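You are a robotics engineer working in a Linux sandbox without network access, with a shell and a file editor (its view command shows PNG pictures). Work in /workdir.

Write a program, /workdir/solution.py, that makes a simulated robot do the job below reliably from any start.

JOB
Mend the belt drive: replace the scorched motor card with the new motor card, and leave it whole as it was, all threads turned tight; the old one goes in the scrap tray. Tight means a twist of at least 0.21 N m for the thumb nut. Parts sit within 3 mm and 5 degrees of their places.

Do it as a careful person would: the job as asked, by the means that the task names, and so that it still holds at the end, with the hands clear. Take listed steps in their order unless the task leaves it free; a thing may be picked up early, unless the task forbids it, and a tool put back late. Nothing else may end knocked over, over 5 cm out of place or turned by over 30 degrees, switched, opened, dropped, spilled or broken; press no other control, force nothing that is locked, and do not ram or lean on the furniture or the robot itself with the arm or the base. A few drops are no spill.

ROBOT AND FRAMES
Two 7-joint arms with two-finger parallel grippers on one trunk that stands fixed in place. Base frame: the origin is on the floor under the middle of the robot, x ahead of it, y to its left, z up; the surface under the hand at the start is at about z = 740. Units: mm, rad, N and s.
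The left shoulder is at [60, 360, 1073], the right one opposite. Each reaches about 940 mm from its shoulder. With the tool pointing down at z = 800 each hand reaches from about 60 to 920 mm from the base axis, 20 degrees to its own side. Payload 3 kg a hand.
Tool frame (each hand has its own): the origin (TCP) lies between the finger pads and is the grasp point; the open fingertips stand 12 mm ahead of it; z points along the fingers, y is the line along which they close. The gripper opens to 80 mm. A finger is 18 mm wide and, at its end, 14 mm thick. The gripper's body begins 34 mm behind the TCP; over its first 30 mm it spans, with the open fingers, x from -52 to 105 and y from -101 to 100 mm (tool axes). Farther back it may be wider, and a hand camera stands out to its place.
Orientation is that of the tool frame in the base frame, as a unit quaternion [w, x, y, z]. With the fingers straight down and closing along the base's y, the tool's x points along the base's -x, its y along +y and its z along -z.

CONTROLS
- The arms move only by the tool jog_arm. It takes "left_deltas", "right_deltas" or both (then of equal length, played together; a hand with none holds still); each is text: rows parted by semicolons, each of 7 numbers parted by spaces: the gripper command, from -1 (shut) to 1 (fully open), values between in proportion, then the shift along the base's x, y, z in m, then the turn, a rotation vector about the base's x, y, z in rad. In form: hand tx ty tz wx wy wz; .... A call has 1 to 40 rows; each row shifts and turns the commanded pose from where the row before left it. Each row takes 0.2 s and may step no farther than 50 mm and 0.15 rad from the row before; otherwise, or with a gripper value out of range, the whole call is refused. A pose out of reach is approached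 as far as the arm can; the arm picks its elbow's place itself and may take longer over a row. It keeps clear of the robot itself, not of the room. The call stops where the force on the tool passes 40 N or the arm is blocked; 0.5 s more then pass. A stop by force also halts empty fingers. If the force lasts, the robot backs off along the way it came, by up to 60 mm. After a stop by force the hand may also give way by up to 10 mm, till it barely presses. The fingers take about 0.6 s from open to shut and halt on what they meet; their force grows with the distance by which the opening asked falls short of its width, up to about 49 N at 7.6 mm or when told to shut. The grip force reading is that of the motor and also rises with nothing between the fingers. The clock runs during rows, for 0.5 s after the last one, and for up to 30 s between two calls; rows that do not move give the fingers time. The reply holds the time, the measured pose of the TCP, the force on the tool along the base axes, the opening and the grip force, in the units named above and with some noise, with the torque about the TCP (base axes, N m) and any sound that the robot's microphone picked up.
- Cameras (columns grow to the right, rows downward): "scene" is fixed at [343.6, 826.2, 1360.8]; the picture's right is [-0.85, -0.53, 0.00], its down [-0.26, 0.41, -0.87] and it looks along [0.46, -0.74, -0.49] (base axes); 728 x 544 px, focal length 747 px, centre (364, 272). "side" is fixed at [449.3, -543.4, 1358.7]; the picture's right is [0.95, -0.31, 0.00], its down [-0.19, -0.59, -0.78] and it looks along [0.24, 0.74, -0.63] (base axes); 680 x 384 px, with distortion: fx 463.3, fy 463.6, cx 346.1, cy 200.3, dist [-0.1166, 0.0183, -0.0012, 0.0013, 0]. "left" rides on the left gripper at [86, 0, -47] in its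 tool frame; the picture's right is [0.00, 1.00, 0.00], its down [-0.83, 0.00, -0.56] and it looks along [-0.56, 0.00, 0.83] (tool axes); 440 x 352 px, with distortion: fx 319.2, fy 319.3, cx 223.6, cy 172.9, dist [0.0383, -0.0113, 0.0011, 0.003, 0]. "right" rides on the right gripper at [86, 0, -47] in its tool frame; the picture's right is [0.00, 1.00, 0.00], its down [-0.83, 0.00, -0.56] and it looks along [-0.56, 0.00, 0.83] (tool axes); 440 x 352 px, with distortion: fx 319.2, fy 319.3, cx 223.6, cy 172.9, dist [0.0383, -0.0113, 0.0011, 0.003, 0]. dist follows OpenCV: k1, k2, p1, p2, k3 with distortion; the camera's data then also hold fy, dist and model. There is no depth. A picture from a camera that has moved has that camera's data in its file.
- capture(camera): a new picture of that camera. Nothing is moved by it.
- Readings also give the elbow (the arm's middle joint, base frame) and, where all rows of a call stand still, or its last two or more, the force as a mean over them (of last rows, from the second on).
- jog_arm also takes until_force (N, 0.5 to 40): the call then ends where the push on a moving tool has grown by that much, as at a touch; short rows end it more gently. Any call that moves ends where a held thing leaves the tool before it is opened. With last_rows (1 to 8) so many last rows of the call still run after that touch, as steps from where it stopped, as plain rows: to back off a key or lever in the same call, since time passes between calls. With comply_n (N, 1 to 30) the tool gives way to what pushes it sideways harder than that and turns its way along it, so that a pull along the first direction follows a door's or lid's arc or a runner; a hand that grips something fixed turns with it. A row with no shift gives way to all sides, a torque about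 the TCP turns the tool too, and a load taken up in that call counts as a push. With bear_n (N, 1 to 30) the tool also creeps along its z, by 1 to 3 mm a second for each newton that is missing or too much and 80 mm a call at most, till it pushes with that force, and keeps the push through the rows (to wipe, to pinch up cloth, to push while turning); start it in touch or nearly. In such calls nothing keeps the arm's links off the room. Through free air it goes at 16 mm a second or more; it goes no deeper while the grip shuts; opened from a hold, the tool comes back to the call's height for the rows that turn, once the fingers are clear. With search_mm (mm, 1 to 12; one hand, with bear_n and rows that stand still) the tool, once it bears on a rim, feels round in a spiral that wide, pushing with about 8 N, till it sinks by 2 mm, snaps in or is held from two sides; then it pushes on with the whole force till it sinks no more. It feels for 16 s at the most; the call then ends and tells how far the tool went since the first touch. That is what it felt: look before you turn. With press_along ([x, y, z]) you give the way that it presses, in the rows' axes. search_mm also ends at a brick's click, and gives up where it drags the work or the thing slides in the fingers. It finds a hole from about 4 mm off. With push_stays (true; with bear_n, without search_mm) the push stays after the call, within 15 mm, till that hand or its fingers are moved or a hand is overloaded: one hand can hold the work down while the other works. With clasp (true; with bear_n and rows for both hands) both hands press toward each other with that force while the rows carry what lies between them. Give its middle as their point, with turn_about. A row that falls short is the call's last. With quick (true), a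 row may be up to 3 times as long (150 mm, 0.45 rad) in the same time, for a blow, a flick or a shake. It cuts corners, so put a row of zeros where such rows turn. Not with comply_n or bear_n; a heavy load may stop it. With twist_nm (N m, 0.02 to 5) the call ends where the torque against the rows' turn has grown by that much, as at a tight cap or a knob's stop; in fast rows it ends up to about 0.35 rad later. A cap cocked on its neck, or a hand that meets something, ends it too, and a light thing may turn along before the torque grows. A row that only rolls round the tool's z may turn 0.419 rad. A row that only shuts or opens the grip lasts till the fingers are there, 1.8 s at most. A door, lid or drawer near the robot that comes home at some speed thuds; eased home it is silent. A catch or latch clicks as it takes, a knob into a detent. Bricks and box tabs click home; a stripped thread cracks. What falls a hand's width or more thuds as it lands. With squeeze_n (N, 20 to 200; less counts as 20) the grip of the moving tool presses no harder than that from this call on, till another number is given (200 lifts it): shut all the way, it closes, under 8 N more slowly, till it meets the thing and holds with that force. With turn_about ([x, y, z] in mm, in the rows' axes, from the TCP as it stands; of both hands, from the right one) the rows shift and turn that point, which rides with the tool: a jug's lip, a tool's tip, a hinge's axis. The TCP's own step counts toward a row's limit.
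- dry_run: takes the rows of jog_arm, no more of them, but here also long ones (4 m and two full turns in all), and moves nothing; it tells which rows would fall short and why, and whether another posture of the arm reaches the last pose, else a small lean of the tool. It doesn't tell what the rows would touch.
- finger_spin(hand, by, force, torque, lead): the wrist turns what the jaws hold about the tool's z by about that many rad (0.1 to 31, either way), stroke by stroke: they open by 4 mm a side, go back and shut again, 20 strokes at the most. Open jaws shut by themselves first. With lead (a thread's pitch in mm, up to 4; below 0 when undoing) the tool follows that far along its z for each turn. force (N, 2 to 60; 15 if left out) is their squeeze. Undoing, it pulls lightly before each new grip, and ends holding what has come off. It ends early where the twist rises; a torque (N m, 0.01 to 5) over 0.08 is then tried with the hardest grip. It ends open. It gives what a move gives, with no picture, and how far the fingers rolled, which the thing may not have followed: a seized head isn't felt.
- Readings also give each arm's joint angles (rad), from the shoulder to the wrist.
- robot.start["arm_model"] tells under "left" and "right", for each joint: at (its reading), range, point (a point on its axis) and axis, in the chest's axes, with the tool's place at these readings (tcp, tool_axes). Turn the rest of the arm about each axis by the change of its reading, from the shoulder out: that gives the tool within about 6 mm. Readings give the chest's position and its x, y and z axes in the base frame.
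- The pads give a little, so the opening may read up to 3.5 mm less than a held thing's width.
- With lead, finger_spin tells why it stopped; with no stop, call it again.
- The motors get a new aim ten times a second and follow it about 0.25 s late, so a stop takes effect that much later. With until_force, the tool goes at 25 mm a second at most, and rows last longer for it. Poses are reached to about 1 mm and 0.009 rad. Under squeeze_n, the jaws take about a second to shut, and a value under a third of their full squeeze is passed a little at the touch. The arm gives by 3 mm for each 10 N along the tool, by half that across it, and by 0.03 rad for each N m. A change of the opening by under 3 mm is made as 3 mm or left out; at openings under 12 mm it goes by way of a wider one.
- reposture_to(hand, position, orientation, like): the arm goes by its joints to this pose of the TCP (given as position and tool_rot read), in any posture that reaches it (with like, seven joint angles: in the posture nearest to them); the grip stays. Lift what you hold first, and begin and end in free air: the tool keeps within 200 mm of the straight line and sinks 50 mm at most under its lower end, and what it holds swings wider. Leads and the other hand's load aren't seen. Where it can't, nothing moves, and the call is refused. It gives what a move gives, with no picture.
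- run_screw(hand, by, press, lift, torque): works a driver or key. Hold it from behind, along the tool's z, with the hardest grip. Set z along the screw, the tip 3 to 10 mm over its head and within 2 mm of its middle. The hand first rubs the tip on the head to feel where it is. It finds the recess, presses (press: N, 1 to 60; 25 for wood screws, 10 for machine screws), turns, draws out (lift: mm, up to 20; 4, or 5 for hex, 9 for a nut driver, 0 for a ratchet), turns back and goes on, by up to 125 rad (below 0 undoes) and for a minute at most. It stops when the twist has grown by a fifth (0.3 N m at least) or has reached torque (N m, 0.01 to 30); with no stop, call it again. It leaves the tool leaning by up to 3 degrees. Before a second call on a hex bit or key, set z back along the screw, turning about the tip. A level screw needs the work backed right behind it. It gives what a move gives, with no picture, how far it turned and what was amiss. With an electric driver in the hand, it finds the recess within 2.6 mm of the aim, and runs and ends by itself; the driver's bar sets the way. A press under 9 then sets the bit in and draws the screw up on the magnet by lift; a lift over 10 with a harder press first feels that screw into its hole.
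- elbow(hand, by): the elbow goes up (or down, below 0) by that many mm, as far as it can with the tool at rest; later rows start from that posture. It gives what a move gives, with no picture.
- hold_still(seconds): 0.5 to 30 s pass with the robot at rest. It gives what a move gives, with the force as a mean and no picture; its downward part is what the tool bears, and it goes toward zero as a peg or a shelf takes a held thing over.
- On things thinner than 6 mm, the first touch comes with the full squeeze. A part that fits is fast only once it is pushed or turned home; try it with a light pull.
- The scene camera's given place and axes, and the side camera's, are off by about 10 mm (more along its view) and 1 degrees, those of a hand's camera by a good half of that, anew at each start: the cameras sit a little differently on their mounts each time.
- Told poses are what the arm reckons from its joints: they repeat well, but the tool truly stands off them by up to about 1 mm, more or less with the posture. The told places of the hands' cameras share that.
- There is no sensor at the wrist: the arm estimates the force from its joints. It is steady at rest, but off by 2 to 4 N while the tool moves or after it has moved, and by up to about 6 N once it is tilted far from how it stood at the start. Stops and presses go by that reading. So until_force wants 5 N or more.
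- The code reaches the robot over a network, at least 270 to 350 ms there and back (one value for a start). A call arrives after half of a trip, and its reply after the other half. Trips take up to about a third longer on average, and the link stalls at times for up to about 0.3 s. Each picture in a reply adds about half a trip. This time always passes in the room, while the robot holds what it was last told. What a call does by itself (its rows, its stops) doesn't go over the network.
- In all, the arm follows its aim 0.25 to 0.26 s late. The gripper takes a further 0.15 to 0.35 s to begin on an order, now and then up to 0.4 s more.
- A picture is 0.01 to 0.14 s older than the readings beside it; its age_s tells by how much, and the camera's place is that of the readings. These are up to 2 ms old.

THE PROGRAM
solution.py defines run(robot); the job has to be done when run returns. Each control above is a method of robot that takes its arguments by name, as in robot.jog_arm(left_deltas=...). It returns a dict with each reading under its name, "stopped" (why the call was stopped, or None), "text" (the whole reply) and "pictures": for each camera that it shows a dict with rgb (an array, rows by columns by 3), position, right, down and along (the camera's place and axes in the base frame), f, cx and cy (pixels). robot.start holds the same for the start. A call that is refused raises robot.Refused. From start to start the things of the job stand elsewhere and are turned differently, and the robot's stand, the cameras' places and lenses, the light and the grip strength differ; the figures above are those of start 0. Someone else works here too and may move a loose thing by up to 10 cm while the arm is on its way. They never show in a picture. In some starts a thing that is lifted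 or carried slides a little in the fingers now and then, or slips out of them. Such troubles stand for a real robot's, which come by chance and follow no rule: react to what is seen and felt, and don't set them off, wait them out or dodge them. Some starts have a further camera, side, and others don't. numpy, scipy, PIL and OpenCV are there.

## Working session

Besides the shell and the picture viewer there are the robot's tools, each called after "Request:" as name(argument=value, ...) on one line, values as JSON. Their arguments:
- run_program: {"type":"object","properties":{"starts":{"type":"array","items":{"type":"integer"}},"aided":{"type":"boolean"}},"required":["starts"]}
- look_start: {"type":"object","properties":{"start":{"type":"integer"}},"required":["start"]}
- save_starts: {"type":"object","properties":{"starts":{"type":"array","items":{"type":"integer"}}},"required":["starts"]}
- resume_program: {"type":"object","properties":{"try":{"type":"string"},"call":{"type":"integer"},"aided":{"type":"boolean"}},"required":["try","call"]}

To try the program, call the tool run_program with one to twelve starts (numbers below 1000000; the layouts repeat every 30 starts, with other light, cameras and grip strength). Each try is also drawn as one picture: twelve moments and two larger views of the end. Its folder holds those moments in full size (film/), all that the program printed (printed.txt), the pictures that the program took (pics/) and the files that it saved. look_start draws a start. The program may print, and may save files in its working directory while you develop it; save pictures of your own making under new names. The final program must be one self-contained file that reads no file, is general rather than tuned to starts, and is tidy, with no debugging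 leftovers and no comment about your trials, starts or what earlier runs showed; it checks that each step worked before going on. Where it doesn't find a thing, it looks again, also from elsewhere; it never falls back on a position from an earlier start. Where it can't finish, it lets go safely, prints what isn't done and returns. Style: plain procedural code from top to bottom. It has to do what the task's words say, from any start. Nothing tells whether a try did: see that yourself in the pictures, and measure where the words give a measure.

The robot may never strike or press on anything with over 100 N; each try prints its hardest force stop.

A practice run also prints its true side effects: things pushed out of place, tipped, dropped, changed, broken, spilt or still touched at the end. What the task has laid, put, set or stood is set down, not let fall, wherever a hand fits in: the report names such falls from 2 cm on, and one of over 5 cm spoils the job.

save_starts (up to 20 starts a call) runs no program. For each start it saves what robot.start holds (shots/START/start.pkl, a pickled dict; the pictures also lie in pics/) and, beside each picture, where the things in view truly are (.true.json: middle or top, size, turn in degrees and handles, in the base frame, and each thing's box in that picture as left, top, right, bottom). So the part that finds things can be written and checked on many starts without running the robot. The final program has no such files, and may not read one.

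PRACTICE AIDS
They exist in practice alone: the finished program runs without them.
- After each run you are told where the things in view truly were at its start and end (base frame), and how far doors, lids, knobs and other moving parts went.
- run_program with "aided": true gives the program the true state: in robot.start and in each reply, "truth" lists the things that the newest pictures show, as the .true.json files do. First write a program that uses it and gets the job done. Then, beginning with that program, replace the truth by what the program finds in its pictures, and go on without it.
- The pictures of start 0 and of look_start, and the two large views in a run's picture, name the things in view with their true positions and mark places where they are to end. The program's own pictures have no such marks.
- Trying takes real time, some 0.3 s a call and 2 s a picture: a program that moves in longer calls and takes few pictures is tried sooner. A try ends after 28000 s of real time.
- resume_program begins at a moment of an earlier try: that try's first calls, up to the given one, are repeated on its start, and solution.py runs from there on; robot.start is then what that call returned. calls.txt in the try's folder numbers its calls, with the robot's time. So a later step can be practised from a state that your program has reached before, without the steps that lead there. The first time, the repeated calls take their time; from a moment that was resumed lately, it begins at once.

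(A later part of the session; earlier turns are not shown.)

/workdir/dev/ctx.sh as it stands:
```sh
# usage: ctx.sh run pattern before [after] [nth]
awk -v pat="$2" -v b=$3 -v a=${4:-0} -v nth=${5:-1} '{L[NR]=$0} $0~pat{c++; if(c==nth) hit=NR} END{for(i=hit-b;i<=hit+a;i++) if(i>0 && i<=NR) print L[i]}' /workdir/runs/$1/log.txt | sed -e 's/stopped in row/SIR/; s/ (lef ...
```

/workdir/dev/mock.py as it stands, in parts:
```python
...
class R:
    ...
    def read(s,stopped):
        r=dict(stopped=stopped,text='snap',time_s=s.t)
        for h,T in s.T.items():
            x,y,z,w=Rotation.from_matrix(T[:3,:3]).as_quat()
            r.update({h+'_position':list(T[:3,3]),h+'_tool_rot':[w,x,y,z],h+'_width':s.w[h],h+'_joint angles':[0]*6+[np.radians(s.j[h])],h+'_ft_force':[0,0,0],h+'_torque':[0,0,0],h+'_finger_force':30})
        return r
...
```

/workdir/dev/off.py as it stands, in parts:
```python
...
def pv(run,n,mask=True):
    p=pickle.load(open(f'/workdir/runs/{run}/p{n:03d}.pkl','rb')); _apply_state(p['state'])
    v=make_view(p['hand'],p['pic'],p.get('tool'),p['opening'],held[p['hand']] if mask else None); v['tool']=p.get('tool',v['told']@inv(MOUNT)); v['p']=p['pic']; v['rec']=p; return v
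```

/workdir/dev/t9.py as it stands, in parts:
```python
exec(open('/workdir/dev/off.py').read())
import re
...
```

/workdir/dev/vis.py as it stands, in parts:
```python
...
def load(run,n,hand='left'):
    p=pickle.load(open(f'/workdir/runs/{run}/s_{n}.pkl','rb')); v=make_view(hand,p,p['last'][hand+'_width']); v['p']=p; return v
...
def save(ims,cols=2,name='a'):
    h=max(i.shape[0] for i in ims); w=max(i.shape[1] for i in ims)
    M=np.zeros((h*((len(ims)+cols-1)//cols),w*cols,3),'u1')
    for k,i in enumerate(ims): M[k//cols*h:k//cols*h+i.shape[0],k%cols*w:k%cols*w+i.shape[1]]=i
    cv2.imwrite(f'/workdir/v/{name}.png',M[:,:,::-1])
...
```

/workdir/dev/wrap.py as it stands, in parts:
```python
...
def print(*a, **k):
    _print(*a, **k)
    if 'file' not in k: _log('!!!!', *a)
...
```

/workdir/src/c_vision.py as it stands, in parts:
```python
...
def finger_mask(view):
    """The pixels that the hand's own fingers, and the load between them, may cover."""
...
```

```bash
cd /workdir; cat src/h_job.py; cat dev/wrap.py; cat dev/off.py
```

```text
# ---------------------------------------------------------------- the steps of the job

STROKE = 298.0
WRIST_MIDDLE = -45.0
LEAD = 1 / 360
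TIGHT = 0.3
ATTEMPTS = 8


def survey():
    views = [view_from(hand, T) for hand, T in SURVEY]
    for thing in (drive, holder, tray):
        if not seek(views, thing):
            find('left', thing)
    hand = 'left' if spare_reach('left', drive['pose'] @ drive['grip']) > 5 else 'right'
    calibrate_camera(hand)
    for thing in (holder, tray):
        seek(views, thing)
    for view in views:
        chart(view, (drive, holder, tray))


def set_drive_down(hand):
    feel(hand, -32, 22, pace=2)
    let_go(hand)


def carry_drive(end, *loose):
    """Carries the closed drive by its handle, just above the bench and round any loose parts."""
    def spare(choice):
        return min(spare_reach(choice[0], T @ choice[1]) for T in (drive['pose'], end))

    if gap(drive['pose'], end)[0] < 15 and gap(drive['pose'], end)[1] < 5:
        return
    hand, grip = max(product(SIDE, grips(drive)), key=lambda choice: min(spare(choice), 10))
    if not calibrated[hand]:
        calibrate_camera(hand)
    start = reach_for(hand, drive, grip)
    drive.setdefault('home', start)
    stations = plan_carry(start, end, standing(holder, tray, *loose))
    if stations is None:
        raise Setback('there is no free way for the drive')
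    grasp(hand, drive, grip, start, drive['width'])
    rest_height = pose_of(hand)[2, 3]
    for _ in range(4):
        if pose_of(hand)[2, 3] < rest_height + 5:
            go(hand, at_height(pose_of(hand), rest_height + 11), pace=3, slack=20)
    for T in stations:
        go(hand, at_height(T @ grip, rest_height + 8), pace=10, slack=15)
    set_drive_down(hand)
    look_over(hand, drive, 240)
    if gap(drive['pose'], end)[0] > 15:
        raise Setback('the drive is not where it was to stand')


def return_drive():
    if 'home' in drive:
        carry_drive(drive['home'])


def fetch_holder():
    """Draws the holder nearer by the new card's tab until the card can be taken from above."""
    look_over('left', holder)
    for _ in range(8):
        start, pinch = holder['pose'], pinch_on_tab()
        target = plan_fetch(grown(relief(standing(*on_bench(holder))), 10))
        if target is start:
            return
        if target is None:
            break
        longest = 110 if pinch[1, 3] > -3 else 35  # a pinch at the tab's edge lets the holder rock
        target, goal = between(start, target, min(1, longest / gap(start, target)[0])), start @ pinch
        travel('left', moved(goal, z=30), 54)
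        settle('left', moved(goal, z=20))
        feel('left', goal[2, 3] - pose_of('left')[2, 3])
        if 28 < set_jaws('left', 0, squeeze_n=200) < 35:
            go('left', target @ pinch, pace=6)
            holder['pose'] = target
        set_jaws('left', 54)
        go('left', moved(pose_of('left'), z=30), pace=10)
        look_over('left', holder)
        holder['drawn'] = holder.get('drawn', 0) + (holder['pose'] - start)[:2, 3]
    raise Setback('the new card is out of reach')


def return_holder():
    """Pushes the empty holder back by as much as it was drawn."""
    if 'drawn' not in holder:
        return
    look_over('left', holder)
    home = holder.setdefault('home', moved(holder['pose'], *-holder['drawn']))
    for _ in range(3):
        start, end = plan_push(home, grown(relief(standing(drive, tray)), 10))
        if start is None or gap(holder['pose'], home)[0] < 20:
            break
        travel('left', moved(start, z=25), 80)
        feel('left', start[2, 3] - 8 - pose_of('left')[2, 3], pace=1.6)
        go('left', moved(pose_of('left'), z=3))
        send('left', route('left', [at_height(end, pose_of('left')[2, 3])], 4), until_force=24)
        holder['pose'] = moved(holder['pose'], *(pose_of('left') - start)[:2, 3]) @ frame(y=-16)
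        go('left', moved(pose_of('left'), *(start - end)[:2, 3] * 0.1, 30), pace=10)
        look_over('left', holder)
    if gap(holder['pose'], home)[0] > 45:
        raise Setback('the card holder is not back in its place')


def allot_parking():
    chart(view_from(*SURVEY[-1]), (drive, holder, tray))
    laying = plan_scrapping(drive['pose'])[2]
    plans = laying is not None and plan_parking(drive['pose'], holder['pose'], laying, (32, 16, 10, 6))
    if not plans:
        raise Setback('there is no room on the bench for the parts')
    for thing, (hand, grip, place) in zip(PARKING_ORDER, plans):
        thing.update(hold=(hand, grip), place=place)


def wind_back(hand, nut, to_angle):
    """Opens the fingers round the nut and rolls the wrist to that angle."""
    here, opening = pose_of(hand), nut['opening']
    if send(hand, [(opening, here)] + roll_steps(here, opening, to_angle - wrist_angle(hand))):
        raise Setback('the fingers caught on the nut')


def stroke(hand, nut, height, angle, squeeze, **options):
    """Centres open fingers on the nut at that height over its seat, shuts them and turns. Tells if it was stopped."""
    start, steps = pose_of(hand), []
    if jaws[hand]:
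        middle = moved(whereabouts(nut) @ nut['grip'], z=np.clip(height, 0, nut['rests']))[:3, 3]
        off = middle - start[:3, 3]
        start = fingers_down(*start[:3, 3] + off * (np.abs(off) > 0.8), attitude(hand, start)[1])
        steps = [(jaws[hand], start)]
    stopped = send(hand, steps + [(0, start)] + roll_steps(start, 0, angle), squeeze_n=squeeze, **options)
    if abs(reading(hand, 'width') - nut['width']) > 3:
        nut['fallen'] = True
        raise Setback('the fingers lost the nut')
    return bool(stopped)


def undo_nut(hand, nut, grip):
    """Turns the nut until a light pull takes it off its stud."""
    reach_for(hand, nut, grip)
    for count in range(14):
        wind_back(hand, nut, WRIST_MIDDLE - STROKE / 2)
        stroke(hand, nut, count * STROKE * LEAD, STROKE, 200)
        if count < 7:
            continue
        before = pose_of(hand)
        held[hand] = dict(thing=nut, grip=grip, width=nut['width'], slide=np.zeros(6), grasp=inv(grip))
        rest_on(nut, None)
        if not feel(hand, 12, 8) and pose_of(hand)[2, 3] > before[2, 3] + 8:
            return
        held[hand] = None
        rest_on(nut, drive)
        go(hand, before)
    raise Setback('the thumb nut does not come off')


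def run_down(hand, nut):
    """Runs a nut that has just been set on its stud nearly down, in a grip too light to harm the thread."""
    height, squeeze = nut['rests'], 200
    for _ in range(8):
        before = wrist_angle(hand)
        angle = min(before - WRIST_MIDDLE + STROKE / 2, (height - 0.45) / LEAD)
        stopped = stroke(hand, nut, height, -angle, squeeze, twist_nm=0.6)
        height, squeeze = height - (before - wrist_angle(hand)) * LEAD, 20
        if stopped or height < 0.6:
            break
        wind_back(hand, nut, WRIST_MIDDLE + STROKE / 2)
    wind_back(hand, nut, WRIST_MIDDLE)


def tighten_nut(hand, nut):
    """Turns the nut in the hardest grip until it has twice in a row stood the twist without turning on."""
    height, stops = (whereabouts(nut) @ nut['grip'])[2, 3] + 1.5, 0
    for _ in range(10):
        if not stops:
            go(hand, at_height(pose_of(hand), height), pace=5, opening=nut['opening'])
        link['reading'] = link['robot'].finger_spin(hand=hand, by=8, force=60, torque=TIGHT, lead=LEAD * 360)
        jaws[hand] = reading(hand, 'width')
        stops = stops + 1 if link['reading']['stopped'] else 0
        if stops > 1 and abs(link['reading']['fingers rolled']) < 0.3:
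            return go(hand, moved(pose_of(hand), z=40), pace=15, opening=nut['opening'])
    raise Setback('the thumb nut does not come tight')


def park(thing):
    """Takes the part off the drive, or from wherever it has got to, and sets it aside."""
    if not make_ready(thing, may_lie=True):
        return
    hand, grip = thing['hold']
    (undo_nut if thing['on'] is drive and thing['name'] == 'thumb nut' else pick)(hand, thing, grip)
    put_down(hand)
    if thing['fallen']:
        raise Setback(f"the {thing['name']} did not come down flat")


def check_seated(hand, thing, grip):
    view = inspect(hand, drive, lambda: hover(hand, whereabouts(thing) @ grip))
    doubt = (0.5, 0.5, 4, 0.5, 0.5, 0.5) if thing['glossy'] else (3, 3, 3, 2, 2, 2)
    T, quality = fit_free([view], thing['shape'], whereabouts(thing), doubt, (3, 2, 1.5, 1))
    if quality < SURE or gap(T, whereabouts(thing))[0] > 4:
        thing['fallen'] = True
        make_ready(thing)
        if thing['on'] is not drive:
            raise Setback(f"the {thing['name']} did not sit in its place")


def fetch(hand, thing, grip):
    """Measures the part's seat with an empty hand, then picks the part up. Returns the seat."""
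    inspect(hand, drive, lambda: hover(hand, drive['pose'] @ thing['seat'] @ grip))
    pick(hand, thing, grip)
    return drive['pose'] @ thing['seat']


def refit(thing):
    make_ready(thing)
    hand, grip = thing['hold']
    if thing['on'] is None:
        put(hand, fetch(hand, thing, grip), drive)
    check_seated(hand, thing, grip)


def refit_nut():
    """Refits one of the nuts. If they give trouble, they are tried by turns."""
    nut = min(nuts, key=lambda n: (n['tight'], n['on'] is not drive, n['tries'], n['on'] is None))
    nut['tries'] += 1
    make_ready(nut)
    hand, grip = nut['hold']
    if nut['on'] is None:
        lower(hand, fetch(hand, nut, grip), drive)
        rest_on(hand_over(hand), drive)
        run_down(hand, nut)
    else:
        reach_for(hand, nut, grip)
        wind_back(hand, nut, WRIST_MIDDLE)
    tighten_nut(hand, nut)
    check_seated(hand, nut, grip)
    nut['tight'] = True


def lay_in_tray(hand):
    """Leans the card into the tray and lets it sink onto the floor on the opening fingers."""
    look_over(hand, tray, 320)
    measure_grasp(hand)
    T = plan_laying(hand, held[hand]['grasp'], grown(relief(standing(*on_bench(tray))), 10))[0]
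    if T is None:
        raise Setback('the scrap tray is out of reach')
    travel(hand, moved(T, z=30))
    feel(hand, T[2, 3] - 2 - pose_of(hand)[2, 3])
    if pose_of(hand)[2, 3] > T[2, 3] + 14:
        raise Setback('the scorched card does not reach the floor of the tray')
    here = pose_of(hand)
    hand_over(hand)['fallen'] = True
    send(hand, [(opening, here) for opening in range(16, 81, 8)])
    go(hand, here @ frame(z=-30), pace=5)


def scrap_old_card():
    if old_card['on'] is None and not any(held.values()):
        find_part(old_card)
        way = old_card['on'] is None and plan_rescue(old_card, surroundings(old_card))
        if way:
            rescue(old_card, *way[:4])
    if old_card['on'] is drive:
        hand, grip = plan_scrapping(drive['pose'])[:2]
        pick(hand, old_card, grip)
    for hand in SIDE:
        if held[hand]:
            lay_in_tray(hand)
    view = look_over(nearer_hand(tray), tray)
    uv = pixels(view, apply(inv(camera(view)) @ tray['pose'], lattice([box(0, 0, 170, 100, 7, 7, RED)], 5)))
    column, row = np.round(uv[open_to_view(view, uv)]).astype(int).T
    if np.mean(view['colours'][row, column] != RED) < 0.2:
        raise Setback('the scorched card is not in the tray')


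def fit_new_card():
    """Lowers the new card onto its connector and presses it home with the shut fingertips."""
    if held['left']:
        look_over('left', drive)
        put('left', drive['pose'] @ new_card['seat'], drive)
    make_ready(new_card)
    if new_card['on'] is holder:
        look_over('left', holder)
        if not card_within_reach(holder['pose'], surroundings(holder)[0], 0):
            fetch_holder()
        ends = whereabouts(new_card), drive['pose'] @ new_card['seat']
        grip = max(grips(new_card), key=lambda g: min(spare_reach('left', T @ g) for T in ends))
        put('left', fetch('left', new_card, grip), drive)
    home = whereabouts(new_card) @ fingers_down(z=84.4)
    travel('left', moved(home, z=20), 0)
    for force in (28, 33, 38):
        feel('left', home[2, 3] - 18 - pose_of('left')[2, 3], force, pace=1.2)
        snapped = 'snap' in link['reading']['text'] or pose_of('left')[2, 3] < home[2, 3] + 1
        go('left', moved(home, z=40), pace=15, slack=25)
        if snapped:
            return check_seated('left', new_card, new_card['grip'])
        settle('left', moved(home, z=12))
    go('left', moved(home, z=40), pace=15)
    pick('left', new_card, new_card['grip'])
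    raise Setback('the new card does not go home')


def set_up():
    carry_drive(plan_work_spot())
    for hand in SIDE:
        if not calibrated[hand]:
            calibrate_camera(hand)


def recover():
    """After a setback, lifts both hands clear and puts down what they hold. A card is kept for another try."""
    for hand in SIDE:
        thing = held[hand] and held[hand]['thing']
        if thing is drive:
            set_drive_down(hand)
        elif not thing and jaws[hand] == 0:
            set_jaws(hand, min(reading(hand, 'width') + 10, 80), squeeze_n=200)
        here = pose_of(hand)
        if here[2, 3] < clear_height(hand, here) - 5:
            feel(hand, clear_height(hand, here) - here[2, 3], 25)
        wound = (wrist_angle(hand) - WRIST_MIDDLE) * SIDE[hand]
        if abs(wound) > 130:
            send(hand, roll_steps(pose_of(hand), jaws[hand], -60 * np.sign(wound)))
        if held[hand] and (thing['fallen'] or thing['shape']['solids'] is not CARD):
            put_down(hand)


def persist(step, *arguments):
    """Runs a step, and again after each setback. Tells whether it was done."""
    for attempt in range(ATTEMPTS):
        try:
            if attempt:
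                recover()
            step(*arguments)
            return True
        except (Setback, link['robot'].Refused) as trouble:
            print(f'Setback: {trouble}.')
    return False


def withdraw():
    """Puts down whatever is still held and brings both hands clear of the work."""
    old_card['fallen'] = new_card['fallen'] = True
    recover()
    for hand in SIDE:
        travel(hand, idle_pose(hand))


def run(robot):
    link.update(robot=robot, reading=robot.start)
    steps = [('find the drive, the new card and the tray', survey),
             ('bring the drive within reach', set_up),
             ('bring the new card within reach', fetch_holder),
             ('find room for the parts', allot_parking)]
    steps += [(f"take off the {t['name']}", park, t) for t in CASING]
    steps += [('put the scorched card in the tray', scrap_old_card), ('fit the new card', fit_new_card)]
    steps += [(f"refit the {t['name']}", refit, t) for t in CASING[:1:-1]] + [('refit a thumb nut', refit_nut)] * 2
    tidying = [('put the card holder back', return_holder), ('put the drive back', return_drive)]
    while steps and persist(*steps[0][1:]):
        steps.pop(0)
    undone = steps + tidying if steps else [step for step in tidying if not persist(step[1])]
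    persist(withdraw)
    if undone:
        print('Not done: ' + '; '.join(step[0] for step in undone) + '.')


# ---- development wrapper (not part of the final program)
import pickle as _pk, time as _time, sys as _sys, traceback as _tb
np.set_printoptions(precision=2, suppress=True, linewidth=220)
_L = dict(n=0, t0=_time.time(), file=None, truth=[], calls=0, goal={}, t=0)
def _log(*a):
    if _L['file'] is None: _L['file'] = open('log.txt', 'w')
    print(*a, file=_L['file'], flush=True)
def _show(T):
    if T is None: return 'None'
    e = Rotation.from_matrix(T[:3, :3]).as_euler('ZYX', degrees=True)
    return '(%.1f %.1f %.1f|%.1f %.1f %.1f)' % (*T[:3, 3], *e)
def _who(k=2):
    f = _sys._getframe(k); out = []
    while f and len(out) < 5:
        if not f.f_code.co_name.startswith(('_', '<')) and f.f_code.co_name not in ('send', 'run', 'call', 'photograph', 'persist', 'view_from') and f.f_globals is globals(): out.append(f.f_code.co_name)
        f = f.f_back
    return '<'.join(out[:3])
def _state():
    return dict(things=[dict({k: v for k, v in t.items() if k in ('pose', 'home', 'hold', 'place', 'name', 'drawn', 'fallen', 'barred', 'tight', 'tries')}, on=t['on'] and t['on']['name']) for t in THINGS],
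                mount=dict(mount_error), calibrated=dict(calibrated), jaws=dict(jaws),
                held={h: v and dict(v, thing=[t is v['thing'] for t in THINGS].index(True)) for h, v in held.items()})
class _Robot:
    def __init__(s, r): s.r = r; s.start = r.start; s.Refused = r.Refused
    def __getattr__(s, name):
        def call(**kw):
            try: r = getattr(s.r, name)(**kw)
            except s.Refused as e: _log('REFUSED', name, e, _who()); raise
            _L['calls'] += 1
            if name == 'capture':
                _L['n'] += 1; h = kw['camera']
                _pk.dump(dict(pic=r['pictures'][h], hand=h, truth=r.get('truth'), who=_who(), tool=pose_of(h), opening=link['reading'].get(h + '_width'), state=_state()), open('p%03d.pkl' % _L['n'], 'wb'))
                _L['truth'] = r.get('truth') or []
                _log('#%d PIC %d %s' % (_L['calls'], _L['n'], h), _who())
            elif 'time_s' in r:
                h = kw.get('hand') or ('left' if 'left_deltas' in kw else 'right')
                ex = [l[:150].replace('the force on the tool changed by as much as was asked', 'FORCE').replace("; the commanded pose now lies on the row's line", '') for l in r['text'].split('\n') if not l.startswith(('left_', 'right_', 'time_s', 'chest', 'stops so')) and 'joints allow' not in l]
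                link['reading'] = r; _L['t'] = r['time_s']
                P = pose_of(h); lean, yaw = attitude(h, P); G = _L['goal'].get(h, P)
                _log('#%d %.0f/%.0f %s %s' % (_L['calls'], r['time_s'], _time.time() - _L['t0'], h[0], _who()), r[h + '_position'], 'y%.0f l%.0f' % (yaw, np.linalg.norm(lean)),
                     'e %.1f %.1f %.1f|%.1f %.1f %.1f' % (*(P - G)[:3, 3], *turn_between(G, P)), 'F %.0f %.0f %.0f' % tuple(r[h + '_ft_force']), 'Tz', r[h + '_torque'][2], 'w', r[h + '_width'], r[h + '_finger_force'],
                     'j%.0f %.0f %.0f %.0f' % tuple(np.degrees(r[h + '_joint angles'])[[0, 1, 2, 6]]), ex or '')
            return r
        return call
def _truth(*names):
    for t in _L['truth']:
        if not names or any(n in t['name'] for n in names): _log('     TRUE', t['name'], t.get('centre', t.get('top')), t.get('yaw'), t.get('tilt'), t.get('foot_top_z'))
def _spy(name, after=None, before=None):
    f = globals()[name]
    def _g(*a, **k):
        if before: before(*a, **k)
        r = f(*a, **k)
        if after: after(r, *a, **k)
        return r
    _g.__name__ = name
    globals()[name] = _g
_TN = {'drive': 'chassis', 'card holder': 'holder', 'scrap tray': 'scrap', 'scorched card': 'scorched', 'new card': 'motor card', 'air filter': 'filter', 'fan plate': 'plate', 'card comb': 'comb', 'thumb nut': 'nut', 'cover': 'cover'}
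def _setgoal(hand, steps, **k): _L['goal'][hand] = steps[-1][1]
_spy('send', before=_setgoal)
def _fit_after(r, *a, **k): _L['fit'] = r; _L.setdefault('fits', []).append(r)
_spy('fit', _fit_after)
def _like_after(r, *a, **k): _L['like'] = r
_spy('likeness', _like_after)
def _rec(r, view, thing):
    _log('   recognise', thing['name'], r, _show(thing['pose']), 'edge %.2f like %.2f share %.2f' % (max(f[1] for f in _L['fits'][-5:]), *_L['like'])); _truth(_TN[thing['name']])
_spy('recognise', _rec)
_spy('seek', lambda r, v, t: _log('   seek', t['name'], r, _show(t['pose'])))
def _mg(r, hand):
    _log('   grasp', held[hand]['thing']['name'], held[hand]['slide'], ['%.2f' % f[1] for f in _L['fits'][-4:]], _show(pose_of(hand) @ held[hand]['grasp'])); _truth(_TN[held[hand]['thing']['name']])
_spy('measure_grasp', _mg)
_spy('grasp', lambda r, h, t, g, T, w: _log('   took', t['name'], _show(T), held[h]['slide']))
_spy('calibrate', lambda r, v, *a: _log('   calibrate', _show(mount_error[v[0]['hand']]), _show(r[0]), '%.2f' % r[1]))
def _cs(r, h, t, g): _log('   seated', t['name'], r, _L['fit'][0], '%.2f' % _L['fit'][1]); _truth(_TN[t['name']])
_spy('check_seated', _cs)
_spy('locate', lambda r, v, t, p, l: (_log('   locate', t['name'], len(v), len(p), '%.2f' % r[0], _show(r[1])), _truth(_TN[t['name']])))
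_spy('descend', lambda r, h, t, g, o: t['on'] is None and _log('   close-up', t['name'], '%.2f %.2f' % _L['like']))
_spy('plan_rescue', lambda r, t, room: _log('   rescue', t['name'], r and (r[0], 'pinch', _show(t['pose'] @ r[1]), r[2], 'target', _show(r[3]), 'tool', _show(r[3] @ r[1]))))
_spy('plan_work_spot', lambda r: _log('   work spot', _show(r)))
def _step(step, *a):
    _L['step'] = _L.get('step', -1) + 1
    _log('==== STEP %d %s %s t=%.0f call=%d' % (_L['step'], step.__name__, a[0]['name'] if a and isinstance(a[0], dict) else '', _L['t'], _L['calls']))
    _pk.dump(dict(_state(), bare=bare, strange=strange, call=_L['calls']), open('state%02d.pkl' % _L['step'], 'wb'))
_spy('persist', before=_step)
_print = print
def print(*a, **k):
    _print(*a, **k)
    if 'file' not in k: _log('!!!!', *a)
_run = run
def run(robot):
    try: _run(_Robot(robot))
    except Exception: _log(_tb.format_exc()); raise
    finally: _print('sim %.0f real %.0f calls %d pics %d' % (_L['t'], _time.time() - _L['t0'], _L['calls'], _L['n']))
def _apply_state(S):
    byname = {t['name']: t for t in THINGS}
    for t, d in zip(THINGS, S['things']):
        t.update({k: v for k, v in d.items() if k != 'on'}); t['on'] = d['on'] and byname[d['on']]
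        if 'parking' in d: t.update(hold=d['parking'][:2], place=None if 'nut' in t['name'] else d['parking'][2])
    rest_on(cover, cover['on']); mount_error.update(S['mount']); calibrated.update(S['calibrated']); jaws.update(S['jaws'])
    for h, v in S['held'].items(): held[h] = v and dict(dict(width=THINGS[v['thing']]['width']), **dict(v, thing=THINGS[v['thing']]))
    if 'bare' in S: bare[:], strange[:] = S['bare'], S['strange']
def _restore(robot, path):
    link.update(robot=robot, reading=robot.start); S = _pk.load(open('/workdir/runs/' + path, 'rb')); _apply_state(S); _L['calls'] = S.get('call', 0)
_spy('plan_shove', lambda r, t, room: _log('   shove', t['name'], r and (r[0], _show(r[1]), r[2])))
_spy('plan_side_step', lambda r, t: _log('   side step', t['name'], [_show(W) for W in r]))
exec(open('/workdir/dev/s4.py').read())
_w=open('/workdir/dev/wrap.py').read(); exec(_w[_w.index('def _apply_state'):_w.index('def _restore')])
def st(run,k): _apply_state(pickle.load(open(f'/workdir/runs/{run}/state{k:02d}.pkl','rb')))
def pv(run,n,mask=True):
    p=pickle.load(open(f'/workdir/runs/{run}/p{n:03d}.pkl','rb')); _apply_state(p['state'])
    v=make_view(p['hand'],p['pic'],p.get('tool'),p['opening'],held[p['hand']] if mask else None); v['tool']=p.get('tool',v['told']@inv(MOUNT)); v['p']=p['pic']; v['rec']=p; return v
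```

```bash
cd /workdir; cat dev/s4.py | head -40; ls dev; sh dev/ctx.sh 030_start74 'STEP 12' 0 60 1 230
```

```text
exec(open('/workdir/dev/s3.py').read())
def poly(im,solids,T,col):
    for s in solids:
        p=apply(T,s['corners']); q=(p[:,:2]-GRID[0,0,:2])/CELL*2
        cv2.polylines(im,[cv2.convexHull(np.round(q[:,::-1]).astype('i4'))],True,col,1)
def plan_all(s):
    t0=time.time()
    try: W=plan_work_spot()
    except Setback as e: print(s,e); W=None
    h=relief(standing(holder,tray)); im=np.stack([h*.9,bare*90+h*0,h*.9],-1).astype('u1'); im=cv2.resize(im,None,fx=2,fy=2,interpolation=cv2.INTER_NEAREST)
    poly(im,BASE,drive['pose'],(100,100,255))
    if W is not None:
        t1=time.time()-t0
        F=plan_fetch(grown(relief([(CLOSED,W)]+standing(tray)),12)); pinch=None if F is holder["pose"] else pinch_on_tab()
        lh,_,L,slant=plan_scrapping(W)
        sp32=plan_parking(W,F,L,[32]); sp=sp32 or plan_parking(W,F,L,[16,10])
        print(s,'W',W[:2,3],round(yaw_of(W)),'via',len(plan_carry(drive['pose'],W,standing(holder,tray)))-1,'drag %.0f'%gap(F,holder['pose'])[0],None if pinch is None else '%.0f'%np.linalg.norm(attitude('left',pinch)[0]),'slant',slant,lh,bool(sp32),''.join(p[0][0] for p in sp or []),'%.1fs'%t1)
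        poly(im,BASE,W,(255,255,255)); poly(im,HOLDER[:1],F,(0,255,255)); poly(im,HAND[:2],L,(255,128,0))
        if pinch is not None: poly(im,HAND[:2],F@pinch,(0,128,255))
        for t,(hh,g,T) in zip(PARKING_ORDER,sp or []): poly(im,t['shape']['solids'][:1],T,(255,255,0) if hh=='left' else (255,0,0))
    im=np.ascontiguousarray(im[::-1,::-1][60:350,40:740]); cv2.putText(im,str(s),(5,20),0,.7,(255,255,255),2)
    return im
if sys.argv[0].endswith('s4.py'):
  ims=[]
  for s in (31,32,33,34,35,37,38,41,42,51,52,59):
    run=f'013_start{s}'; bare[:]=0; strange[:]=0
    V=[lp(run,n) for n in (1,2,3,4)]
    drive['pose']=seek(V,Mc,[STEEL],840,9000)[0]; holder['pose']=seek(V,Mh,[BLUE],780,1500)[0]; tray['pose']=seek(V,Mt,[RED],752,6000)[0]
    for v in V: chart(v,[drive,holder,tray])
    ims.append(plan_all(s))
  save(ims,3)
base.py
build.sh
cal0.pkl
ctx.sh
e1.py
e10.py
e11.py
e12.py
e13.py
e14.py
e2.py
e3.py
e4.py
e5.py
e6.py
e7.py
e8.py
e9.py
geo.py
lay.py
lay2.py
lg.sh
maps.pkl
mock.py
mock_extra.py
mont.py
mv.py
off.py
s1.py
s2.py
s3.py
s4.py
s5.py
s6.py
s7.py
s8.py
s9.py
slides.py
src_bak1
src_bak2
src_bak3
src_bak4
src_bak5
src_bak6
src_bak7
t1.py
t10.py
t2.py
t3.py
t4.py
t5.py
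t6.py
t7.py
t8.py
t9.py
topd.py
u1.py
u2.py
u3.py
u4.py
u5.py
u6.py
vis.py
wrap.py
==== STEP 12 fit_new_card  t=588 call=227
#228 r go<travel<travel [399.4, -519.8, 1099.3] y0 l0 e -0.6 0.2 -0.7|-0.1 0.0 0.2 F 1 -1 -0 Tz 0.09 w 79.5 0.1 j-23 
#229 l go<travel<inspect [792.2, 358.6, 963.8] y-0 l10 e 0.4 -0.3 0.2|-0.2 0.1 -0.0 F 0 -0 2 Tz 0.12 w 79.5 0.1 j-1 
#230 PIC 44 left inspect<look_over<fit_new_card
   recognise card holder True (826.9 359.0 740.0|-114.4 0.0 0.0) edge 0.86 like 0.67 share 1.00
     TRUE card holder [827.0, 356.0, 752.0] -115.0 0 [740.0, 764.0]
#231 l go<travel<inspect [670.9, -21.7, 933.8] y-91 l10 e -0.7 0.4 -0.8|-0.0 -0.0 -0.2 F 1 -1 1 Tz 0.0 w 79.5 0.1 j-48 
#232 PIC 45 left inspect<fetch<fit_new_card
   recognise drive True (672.5 -19.2 740.0|-89.8 0.0 0.0) edge 0.70 like 0.37 share 0.98
     TRUE drive chassis [672.0, -21.0, 810.0] -90.0 0 [740.0, 881.0]
#233 l go<travel<inspect [826.8, 359.4, 935.2] y-114 l10 e -0.1 0.4 0.6|-0.2 0.2 0.2 F -0 -2 1 Tz -0.01 w 79.5 0.1 j-104 
#234 PIC 46 left inspect<reach_for<pick
   recognise card holder True (826.9 358.2 740.0|-114.5 0.0 0.0) edge 0.90 like 0.51 share 1.00
     TRUE card holder [827.0, 356.0, 752.0] -115.0 0 [740.0, 764.0]
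#235 l go<descend<reach_for [827.7, 358.4, 871.8] y-115 l10 e 0.8 -0.4 -0.2|0.1 -0.3 -0.3 F 0 -1 2 Tz -0.02 w 16.2 0.0 j-102 
#236 l go<settle<descend [826.6, 359.2, 834.4] y-114 l10 e -0.3 0.4 0.4|0.0 0.3 0.2 F -1 -1 1 Tz 0.12 w 16.2 0.0 j-101 
#237 l feel<sink<descend [826.5, 359.0, 812.1] y-114 l10 e -0.1 -0.2 0.1|0.0 -0.0 0.0 F -1 -2 2 Tz 0.2 w 16.2 0.1 j-101 
#238 l set_jaws<grasp<pick [826.7, 358.9, 812.3] y-114 l10 e 0.2 -0.1 0.2|-0.1 -0.1 -0.1 F 0 -2 2 Tz 0.13 w 9.6 42.9 j-101 
   took new card (826.9 358.8 745.0|-114.5 0.0 0.0) [-0.05  0.    0.29  0.    0.17  0.  ]
#239 l feel<lift<pick [826.8, 359.0, 894.3] y-114 l10 e 0.1 0.1 0.0|0.1 0.1 0.1 F 0 -1 0 Tz -0.21 w 9.2 42.8 j-103 
#240 l go<lift<pick [826.6, 359.5, 977.0] y-114 l10 e -0.2 0.5 -0.4|-0.0 -0.2 -0.0 F -0 -1 1 Tz -0.08 w 9.2 42.9 j-104 
#241 PIC 47 left measure_grasp<pick<fetch
   grasp new card [ 3.48 -0.   -3.27  0.    4.66 -0.  ] ['0.63', '0.38', '0.33', '0.87'] (829.8 367.1 914.0|-114.2 4.6 -0.1)
     TRUE motor card [826.0, 358.0, 946.0] -114.0 0 [910.0, 982.0]
     TRUE scorched motor card [810.0, -217.0, 747.0] -58.0 86 [740.0, 755.0]
#242 l go<travel<lower [672.3, -23.5, 973.5] y-90 l6 e -0.3 -1.1 0.1|0.3 0.1 -0.1 F -0 -0 1 Tz 0.0 w 9.2 42.7 j-50 
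#243 PIC 48 left measure_grasp<lower<put
   grasp new card [ 3.48 -0.   -3.27  0.    4.66 -0.  ] ['0.63', '0.38', '0.33', '0.87'] (672.2 -20.1 910.1|-89.8 0.3 -0.1)
     TRUE motor card [671.0, -27.0, 942.0] -90.0 4 [901.0, 984.0]
     TRUE scorched motor card [810.0, -217.0, 747.0] -58.0 86 [740.0, 755.0]
#244 l go<settle<lower [674.5, -21.4, 900.9] y-89 l5 e 1.9 1.0 0.5|-0.2 -0.4 0.3 F 2 -1 2 Tz 0.45 w 9.2 42.6 j-49 
#245 l go<settle<lower [673.6, -21.4, 901.4] y-89 l5 e 1.0 1.0 1.0|-0.3 -0.0 0.5 F 5 0 4 Tz 0.54 w 9.6 42.9 j-49 
#246 l go<settle<lower [673.6, -22.3, 900.6] y-90 l6 e 1.0 0.1 0.2|0.2 -0.0 0.3 F 8 1 3 Tz 0.69 w 9.6 43.2 j-49 
#247 l go<settle<lower [673.1, -22.2, 900.4] y-90 l5 e 0.5 0.2 -0.0|-0.1 -0.1 0.3 F 10 -1 3 Tz 0.71 w 9.6 43.3 j-49 
#248 l feel<sink<lower [673.3, -22.2, 892.9] y-89 l5 e 0.2 0.0 70.8|-0.2 -0.1 0.2 F 2 -1 0 Tz 0.2 w 9.6 43.3 j-49 ['SIR 7: FORCE
#249 l feel<sink<lower [673.6, -22.6, 877.7] y-89 l5 e 0.3 -0.4 55.6|-0.5 -0.0 0.3 F 1 -0 2 Tz 0.21 w 9.6 42.7 j-48 ['SIR 25: FORCE
#250 l go<lower<put [673.3, -21.0, 899.5] y-89 l6 e 0.7 1.4 -0.9|0.7 -0.1 0.4 F 6 -0 -1 Tz 0.22 w 9.6 42.8 j-48 
#251 PIC 49 left measure_grasp<lower<put
   grasp new card [ 3.48 -0.   -3.27  0.    4.66 -0.  ] ['0.63', '0.38', '0.33', '0.87'] (673.4 -17.0 836.1|-89.4 0.7 0.1)
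     TRUE motor card [673.0, -28.0, 869.0] -89.0 12 [819.0, 918.0]
     TRUE scorched motor card [810.0, -217.0, 747.0] -58.0 86 [740.0, 755.0]
#252 l go<settle<lower [673.4, -21.3, 900.0] y-90 l5 e 0.8 1.1 -0.4|0.1 -0.1 -0.2 F 8 1 -2 Tz 0.34 w 9.6 43.1 j-49 
#253 l go<settle<lower [673.4, -22.7, 903.8] y-90 l5 e 0.8 -0.3 3.4|-0.4 -0.2 -0.2 F 8 1 2 Tz 0.44 w 9.6 43.3 j-49 
#254 l go<settle<lower [672.4, -23.4, 900.7] y-89 l5 e -0.2 -1.0 0.3|-0.1 -0.1 0.6 F 9 -1 3 Tz 0.58 w 9.6 43.3 j-49 
#255 l go<settle<lower [672.6, -22.8, 900.6] y-90 l5 e 0.0 -0.4 0.2|-0.3 -0.0 -0.2 F 8 -2 3 Tz 0.63 w 9.6 42.7 j-49 
#256 l feel<sink<lower [673.3, -22.3, 893.9] y-90 l5 e 0.7 0.5 71.8|-0.1 -0.1 0.2 F 4 -2 0 Tz 0.37 w 9.6 43.2 j-49 ['SIR 7: FORCE
#257 l feel<sink<lower [673.6, -22.1, 877.6] y-90 l4 e 0.3 0.2 55.5|-0.5 -0.0 -0.0 F 1 1 2 Tz 0.13 w 9.2 43.3 j-49 ['SIR 27: FORCE
#258 l go<lower<put [672.8, -22.5, 899.9] y-89 l6 e 0.2 -0.1 -0.5|0.5 -0.0 0.5 F 4 -1 -0 Tz 0.13 w 9.6 43.2 j-48 
#259 PIC 50 left measure_grasp<lower<put
   grasp new card [ 3.48 -0.   -3.27  0.    4.66 -0.  ] ['0.63', '0.38', '0.33', '0.87'] (672.8 -18.8 836.5|-89.3 0.5 0.0)
     TRUE motor card [672.0, -30.0, 869.0] -89.0 12 [820.0, 919.0]
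     TRUE scorched motor card [810.0, -217.0, 747.0] -58.0 86 [740.0, 755.0]
#260 l go<settle<lower [673.0, -22.6, 900.2] y-90 l6 e 0.4 1.0 -0.2|0.5 0.1 0.3 F 6 0 -1 Tz 0.26 w 9.6 42.6 j-49 
#261 l go<settle<lower [673.1, -24.0, 903.0] y-90 l5 e 0.5 -0.4 2.6|-0.7 -0.4 -0.2 F 4 -0 4 Tz 0.31 w 9.6 43.1 j-49 
#262 l go<settle<lower [672.6, -24.3, 900.2] y-90 l5 e 0.0 -0.7 -0.2|0.1 -0.1 0.3 F 6 -1 3 Tz 0.53 w 9.6 42.5 j-49 
#263 l go<settle<lower [672.6, -23.0, 900.6] y-90 l5 e 0.0 0.6 0.2|-0.1 0.4 -0.2 F 6 -2 3 Tz 0.43 w 9.6 42.9 j-49 
#264 l feel<sink<lower [672.4, -22.8, 898.6] y-90 l5 e -0.2 0.2 76.5|0.0 -0.3 0.3 F 5 -1 0 Tz 0.27 w 9.6 43.1 j-49 ['SIR 4: FORCE
#265 l feel<sink<lower [672.9, -23.1, 896.2] y-90 l5 e 0.5 -0.3 74.1|-0.1 -0.1 -0.2 F 4 -2 0 Tz 0.36 w 9.6 43.1 j-49 ['SIR 7: FORCE
#266 l go<lower<put [672.3, -23.5, 900.2] y-90 l6 e -0.3 0.1 -0.2|0.6 0.2 -0.1 F 6 -1 -1 Tz 0.38 w 9.6 43.3 j-49 
#267 PIC 51 left measure_grasp<lower<put
   grasp new card [ 3.48 -0.   -3.27  0.    4.66 -0.  ] ['0.63', '0.38', '0.33', '0.87'] (672.0 -19.7 836.8|-89.8 0.6 -0.2)
```

```bash
cd /workdir; cat > dev/t11.py <<'E'
exec(open('/workdir/dev/off.py').read())
import glob,re
items=[]
for d in sorted(glob.glob('/workdir/runs/0[12][0-9]_*')+glob.glob('/workdir/runs/03*')):
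    try: L=open(d+'/log.txt').read().split('\n')
    except: continue
    for i,l in enumerate(L[:-2]):
        m=re.match(r'#\d+ PIC (\d+) (\w+) measure_grasp',l)
        if m and 'card' in L[i+1] and 'comb' not in L[i+1]:
            items.append((d.split('/')[-1],int(m.group(1)),L[i+1].strip()))
print(len(items), len({i[0] for i in items}))
pickle.dump(items,open('/workdir/dev/carditems.pkl','wb'))
E
python dev/t11.py; python - <<'E'
exec(open('/workdir/dev/off.py').read())
items=pickle.load(open('/workdir/dev/carditems.pkl','rb'))
seen=set(); ims=[]
for run,n,l in items:
    if run[:3] in('030',) and 'new' in l and (run,) not in seen:
        try: v=pv(run,n+1,False)
        except Exception as e: print(run,e); continue
        seen.add((run,))
        im=np.ascontiguousarray(v['p']['rgb'][:300,150:300]); im=cv2.resize(im,None,fx=2,fy=2,interpolation=cv2.INTER_CUBIC); cv2.putText(im,run[-2:],(5,20),0,.7,(255,255,255),2); ims.append(im)
save(ims,6)
E
```

```text
598 58
```

View /workdir/v/a.png

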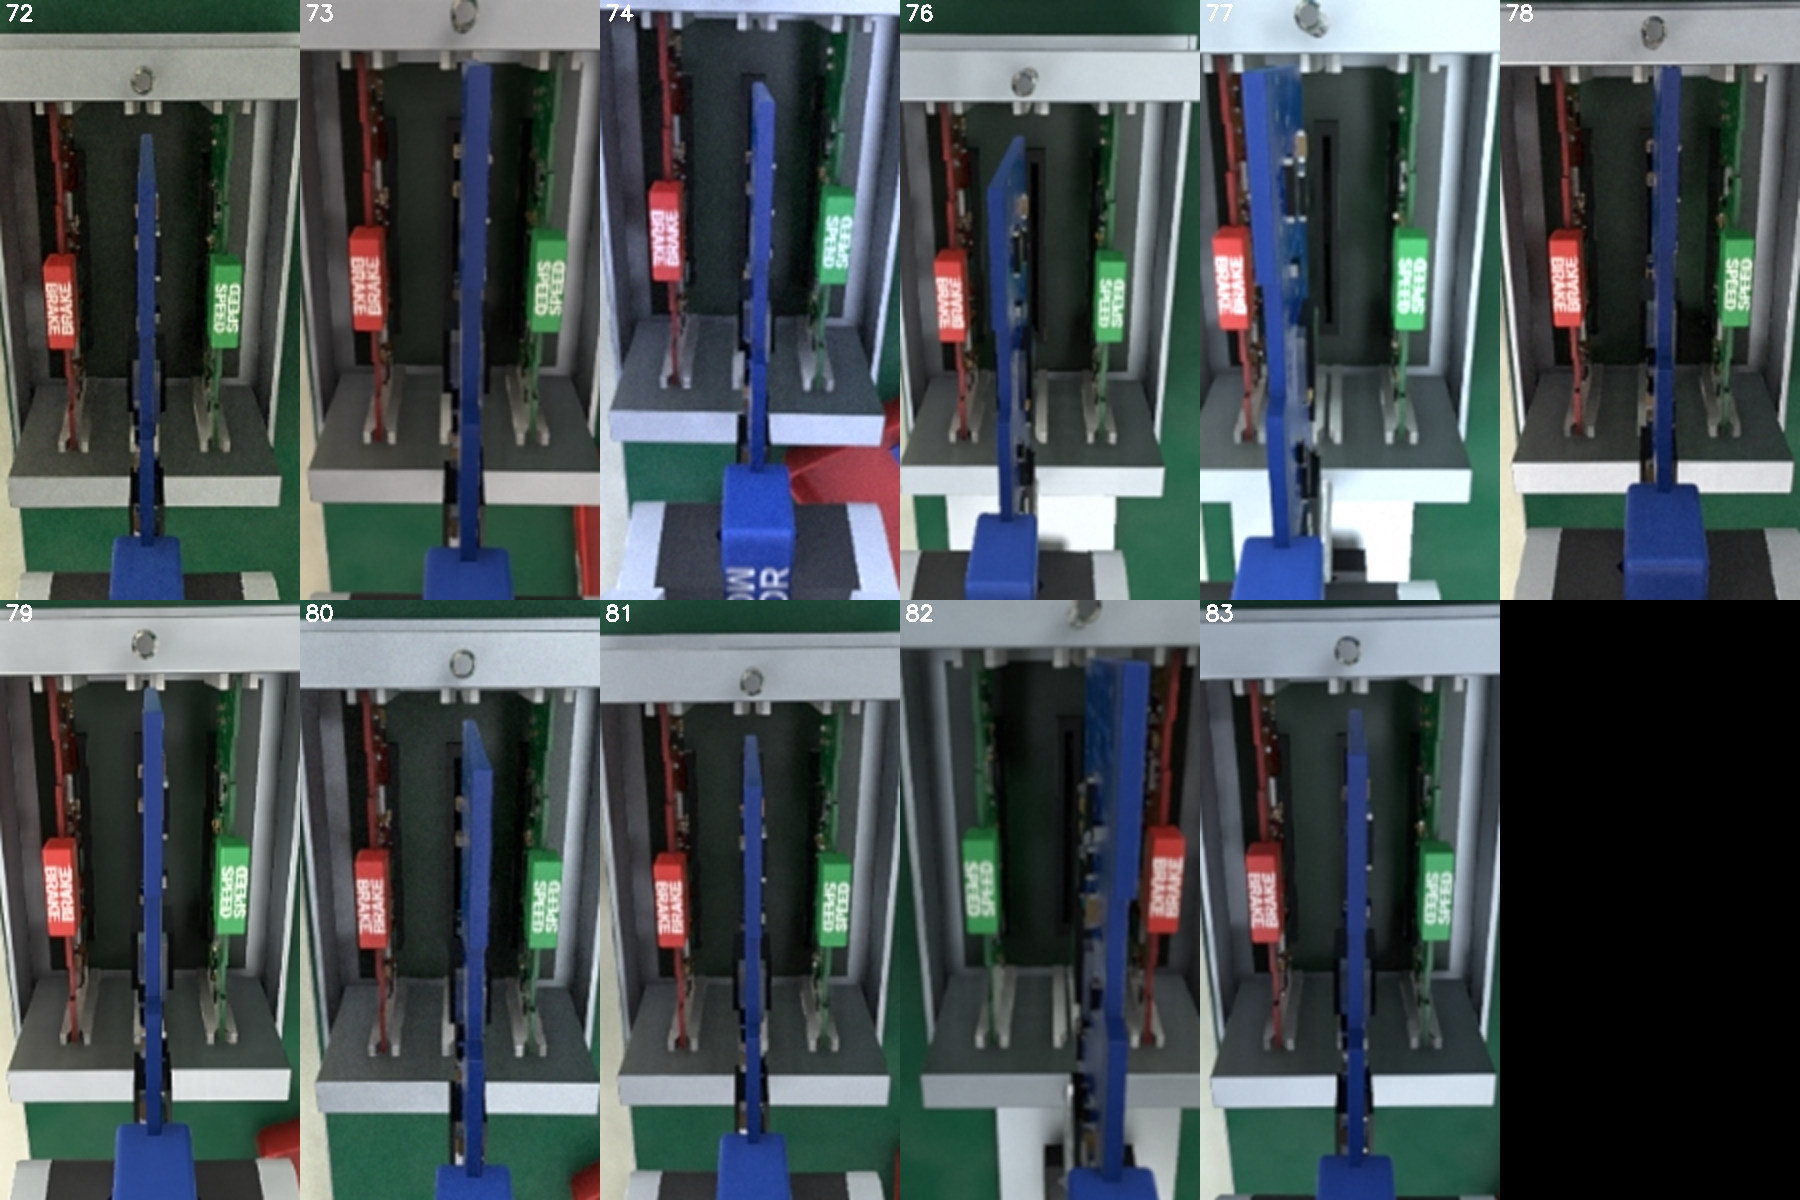

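```bash
cd /workdir; python - <<'E'
exec(open('/workdir/dev/off.py').read())
import glob
ims=[]
for s in (72,74,77,79):
  for n in (1,2,30):
    v=pv(f'030_start{s}',n); im=v['p']['rgb'].copy(); m=finger_mask(v)
    cs,_=cv2.findContours(m.astype('u1'),cv2.RETR_LIST,cv2.CHAIN_APPROX_NONE); cv2.drawContours(im,cs,-1,(255,0,255),1)
    ims.append(im)
save(ims,3)
for s in range(72,84):
  out=[]
  for n in range(1,60,5):
    try: v=pv(f'030_start{s}',n)
    except: break
    rgb=v['rgb'][finger_mask(v)]; lum=rgb.min(1); sel=(lum>np.percentile(lum,80))&(rgb.max(1)<250)
    if sel.sum()<20: out.append('sat'); continue
    c=np.median(rgb[sel],0); out.append('%s%.2f/%.2f'%(v['hand'][0],c[0]/c[1],c[2]/c[1]))
  print(s,' '.join(out))
E
```

```text
72 r1.06/0.83 l1.01/0.90 l1.00/0.91 l0.99/0.90 l0.99/0.91 l1.01/0.85 l1.01/0.83 l1.02/0.88 r0.98/0.92 l1.01/0.84 l0.99/0.91 l1.00/0.91
73 r1.03/0.92 l1.05/0.93 l1.04/0.93 l1.03/0.93 l1.02/0.94 l1.05/0.88 l1.05/0.88 r1.04/0.83 r0.99/0.93 l1.01/0.92 r0.97/0.96 l1.05/0.88
74 r0.97/1.01 l0.94/1.16 l0.92/1.19 r0.99/0.94 l0.93/1.09 r0.89/1.22 l0.94/1.14 l0.96/1.04 r0.96/1.02 l0.92/1.15 l0.92/1.14 l0.92/1.13
75 r0.98/0.93 l0.97/0.92 l0.96/0.94 l0.96/0.93 l0.99/0.83 l1.00/0.83 r0.97/0.96 r0.97/0.93 r0.99/0.95 l0.96/0.94 l0.95/0.94 l0.97/0.94
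76 r1.00/0.96 l0.96/0.97 l0.97/0.99 l0.96/0.98 l0.98/0.90 r0.97/0.94 l0.98/0.91 r0.99/0.93 r0.98/0.97 l0.98/0.93 r0.93/0.98 l0.98/0.91
77 r1.01/0.98 l0.93/1.00 l0.92/1.01 l0.92/1.00 l0.94/0.96 l0.95/0.95 r1.03/0.91 r1.03/0.90 r0.99/0.99 l0.90/1.03 r1.00/0.98 r1.00/0.96
78 r1.05/0.89 l1.01/0.96 l0.98/0.91 l1.00/0.97 l0.99/0.98 r1.02/0.89 r1.00/0.96 l0.97/0.97 l1.00/0.98 r1.00/0.97 l0.98/0.99 l0.99/0.99
79 r0.99/0.96 l1.01/0.95 l0.99/0.97 l0.99/0.96 l0.99/0.95 l1.03/0.92 r0.97/0.97 r1.03/0.92 r0.97/0.97 l0.98/0.97 r0.97/0.97 r0.97/0.97
80 r0.99/0.99 l0.78/1.36 l0.95/0.99 l0.96/0.99 l0.95/1.00 r0.99/0.97 l0.99/0.94 l1.02/0.42 r0.95/1.03 l0.96/0.97 l0.96/1.01 l0.98/0.93
81 r0.99/0.98 l0.95/1.01 l0.97/1.01 l0.95/0.99 l0.97/1.01 l0.98/0.93 r1.00/0.91 r0.97/0.99 r1.00/0.92 l0.96/1.01 l0.98/0.92 r0.99/0.90
82 r0.99/0.96 l0.98/0.96 l0.97/0.96 l0.97/0.95 l0.92/1.06 l0.87/1.16 l0.94/1.02 r1.01/0.88 l1.03/1.06 l0.94/1.00 r1.02/0.88 r1.01/0.88
83 r0.97/0.95 l0.76/1.37 l0.95/1.04 l0.95/1.04 l0.97/0.93 l0.96/0.92 r0.94/1.03 r0.94/0.99 r0.94/1.01 l0.89/1.05 r0.92/0.98 r0.95/1.03
```

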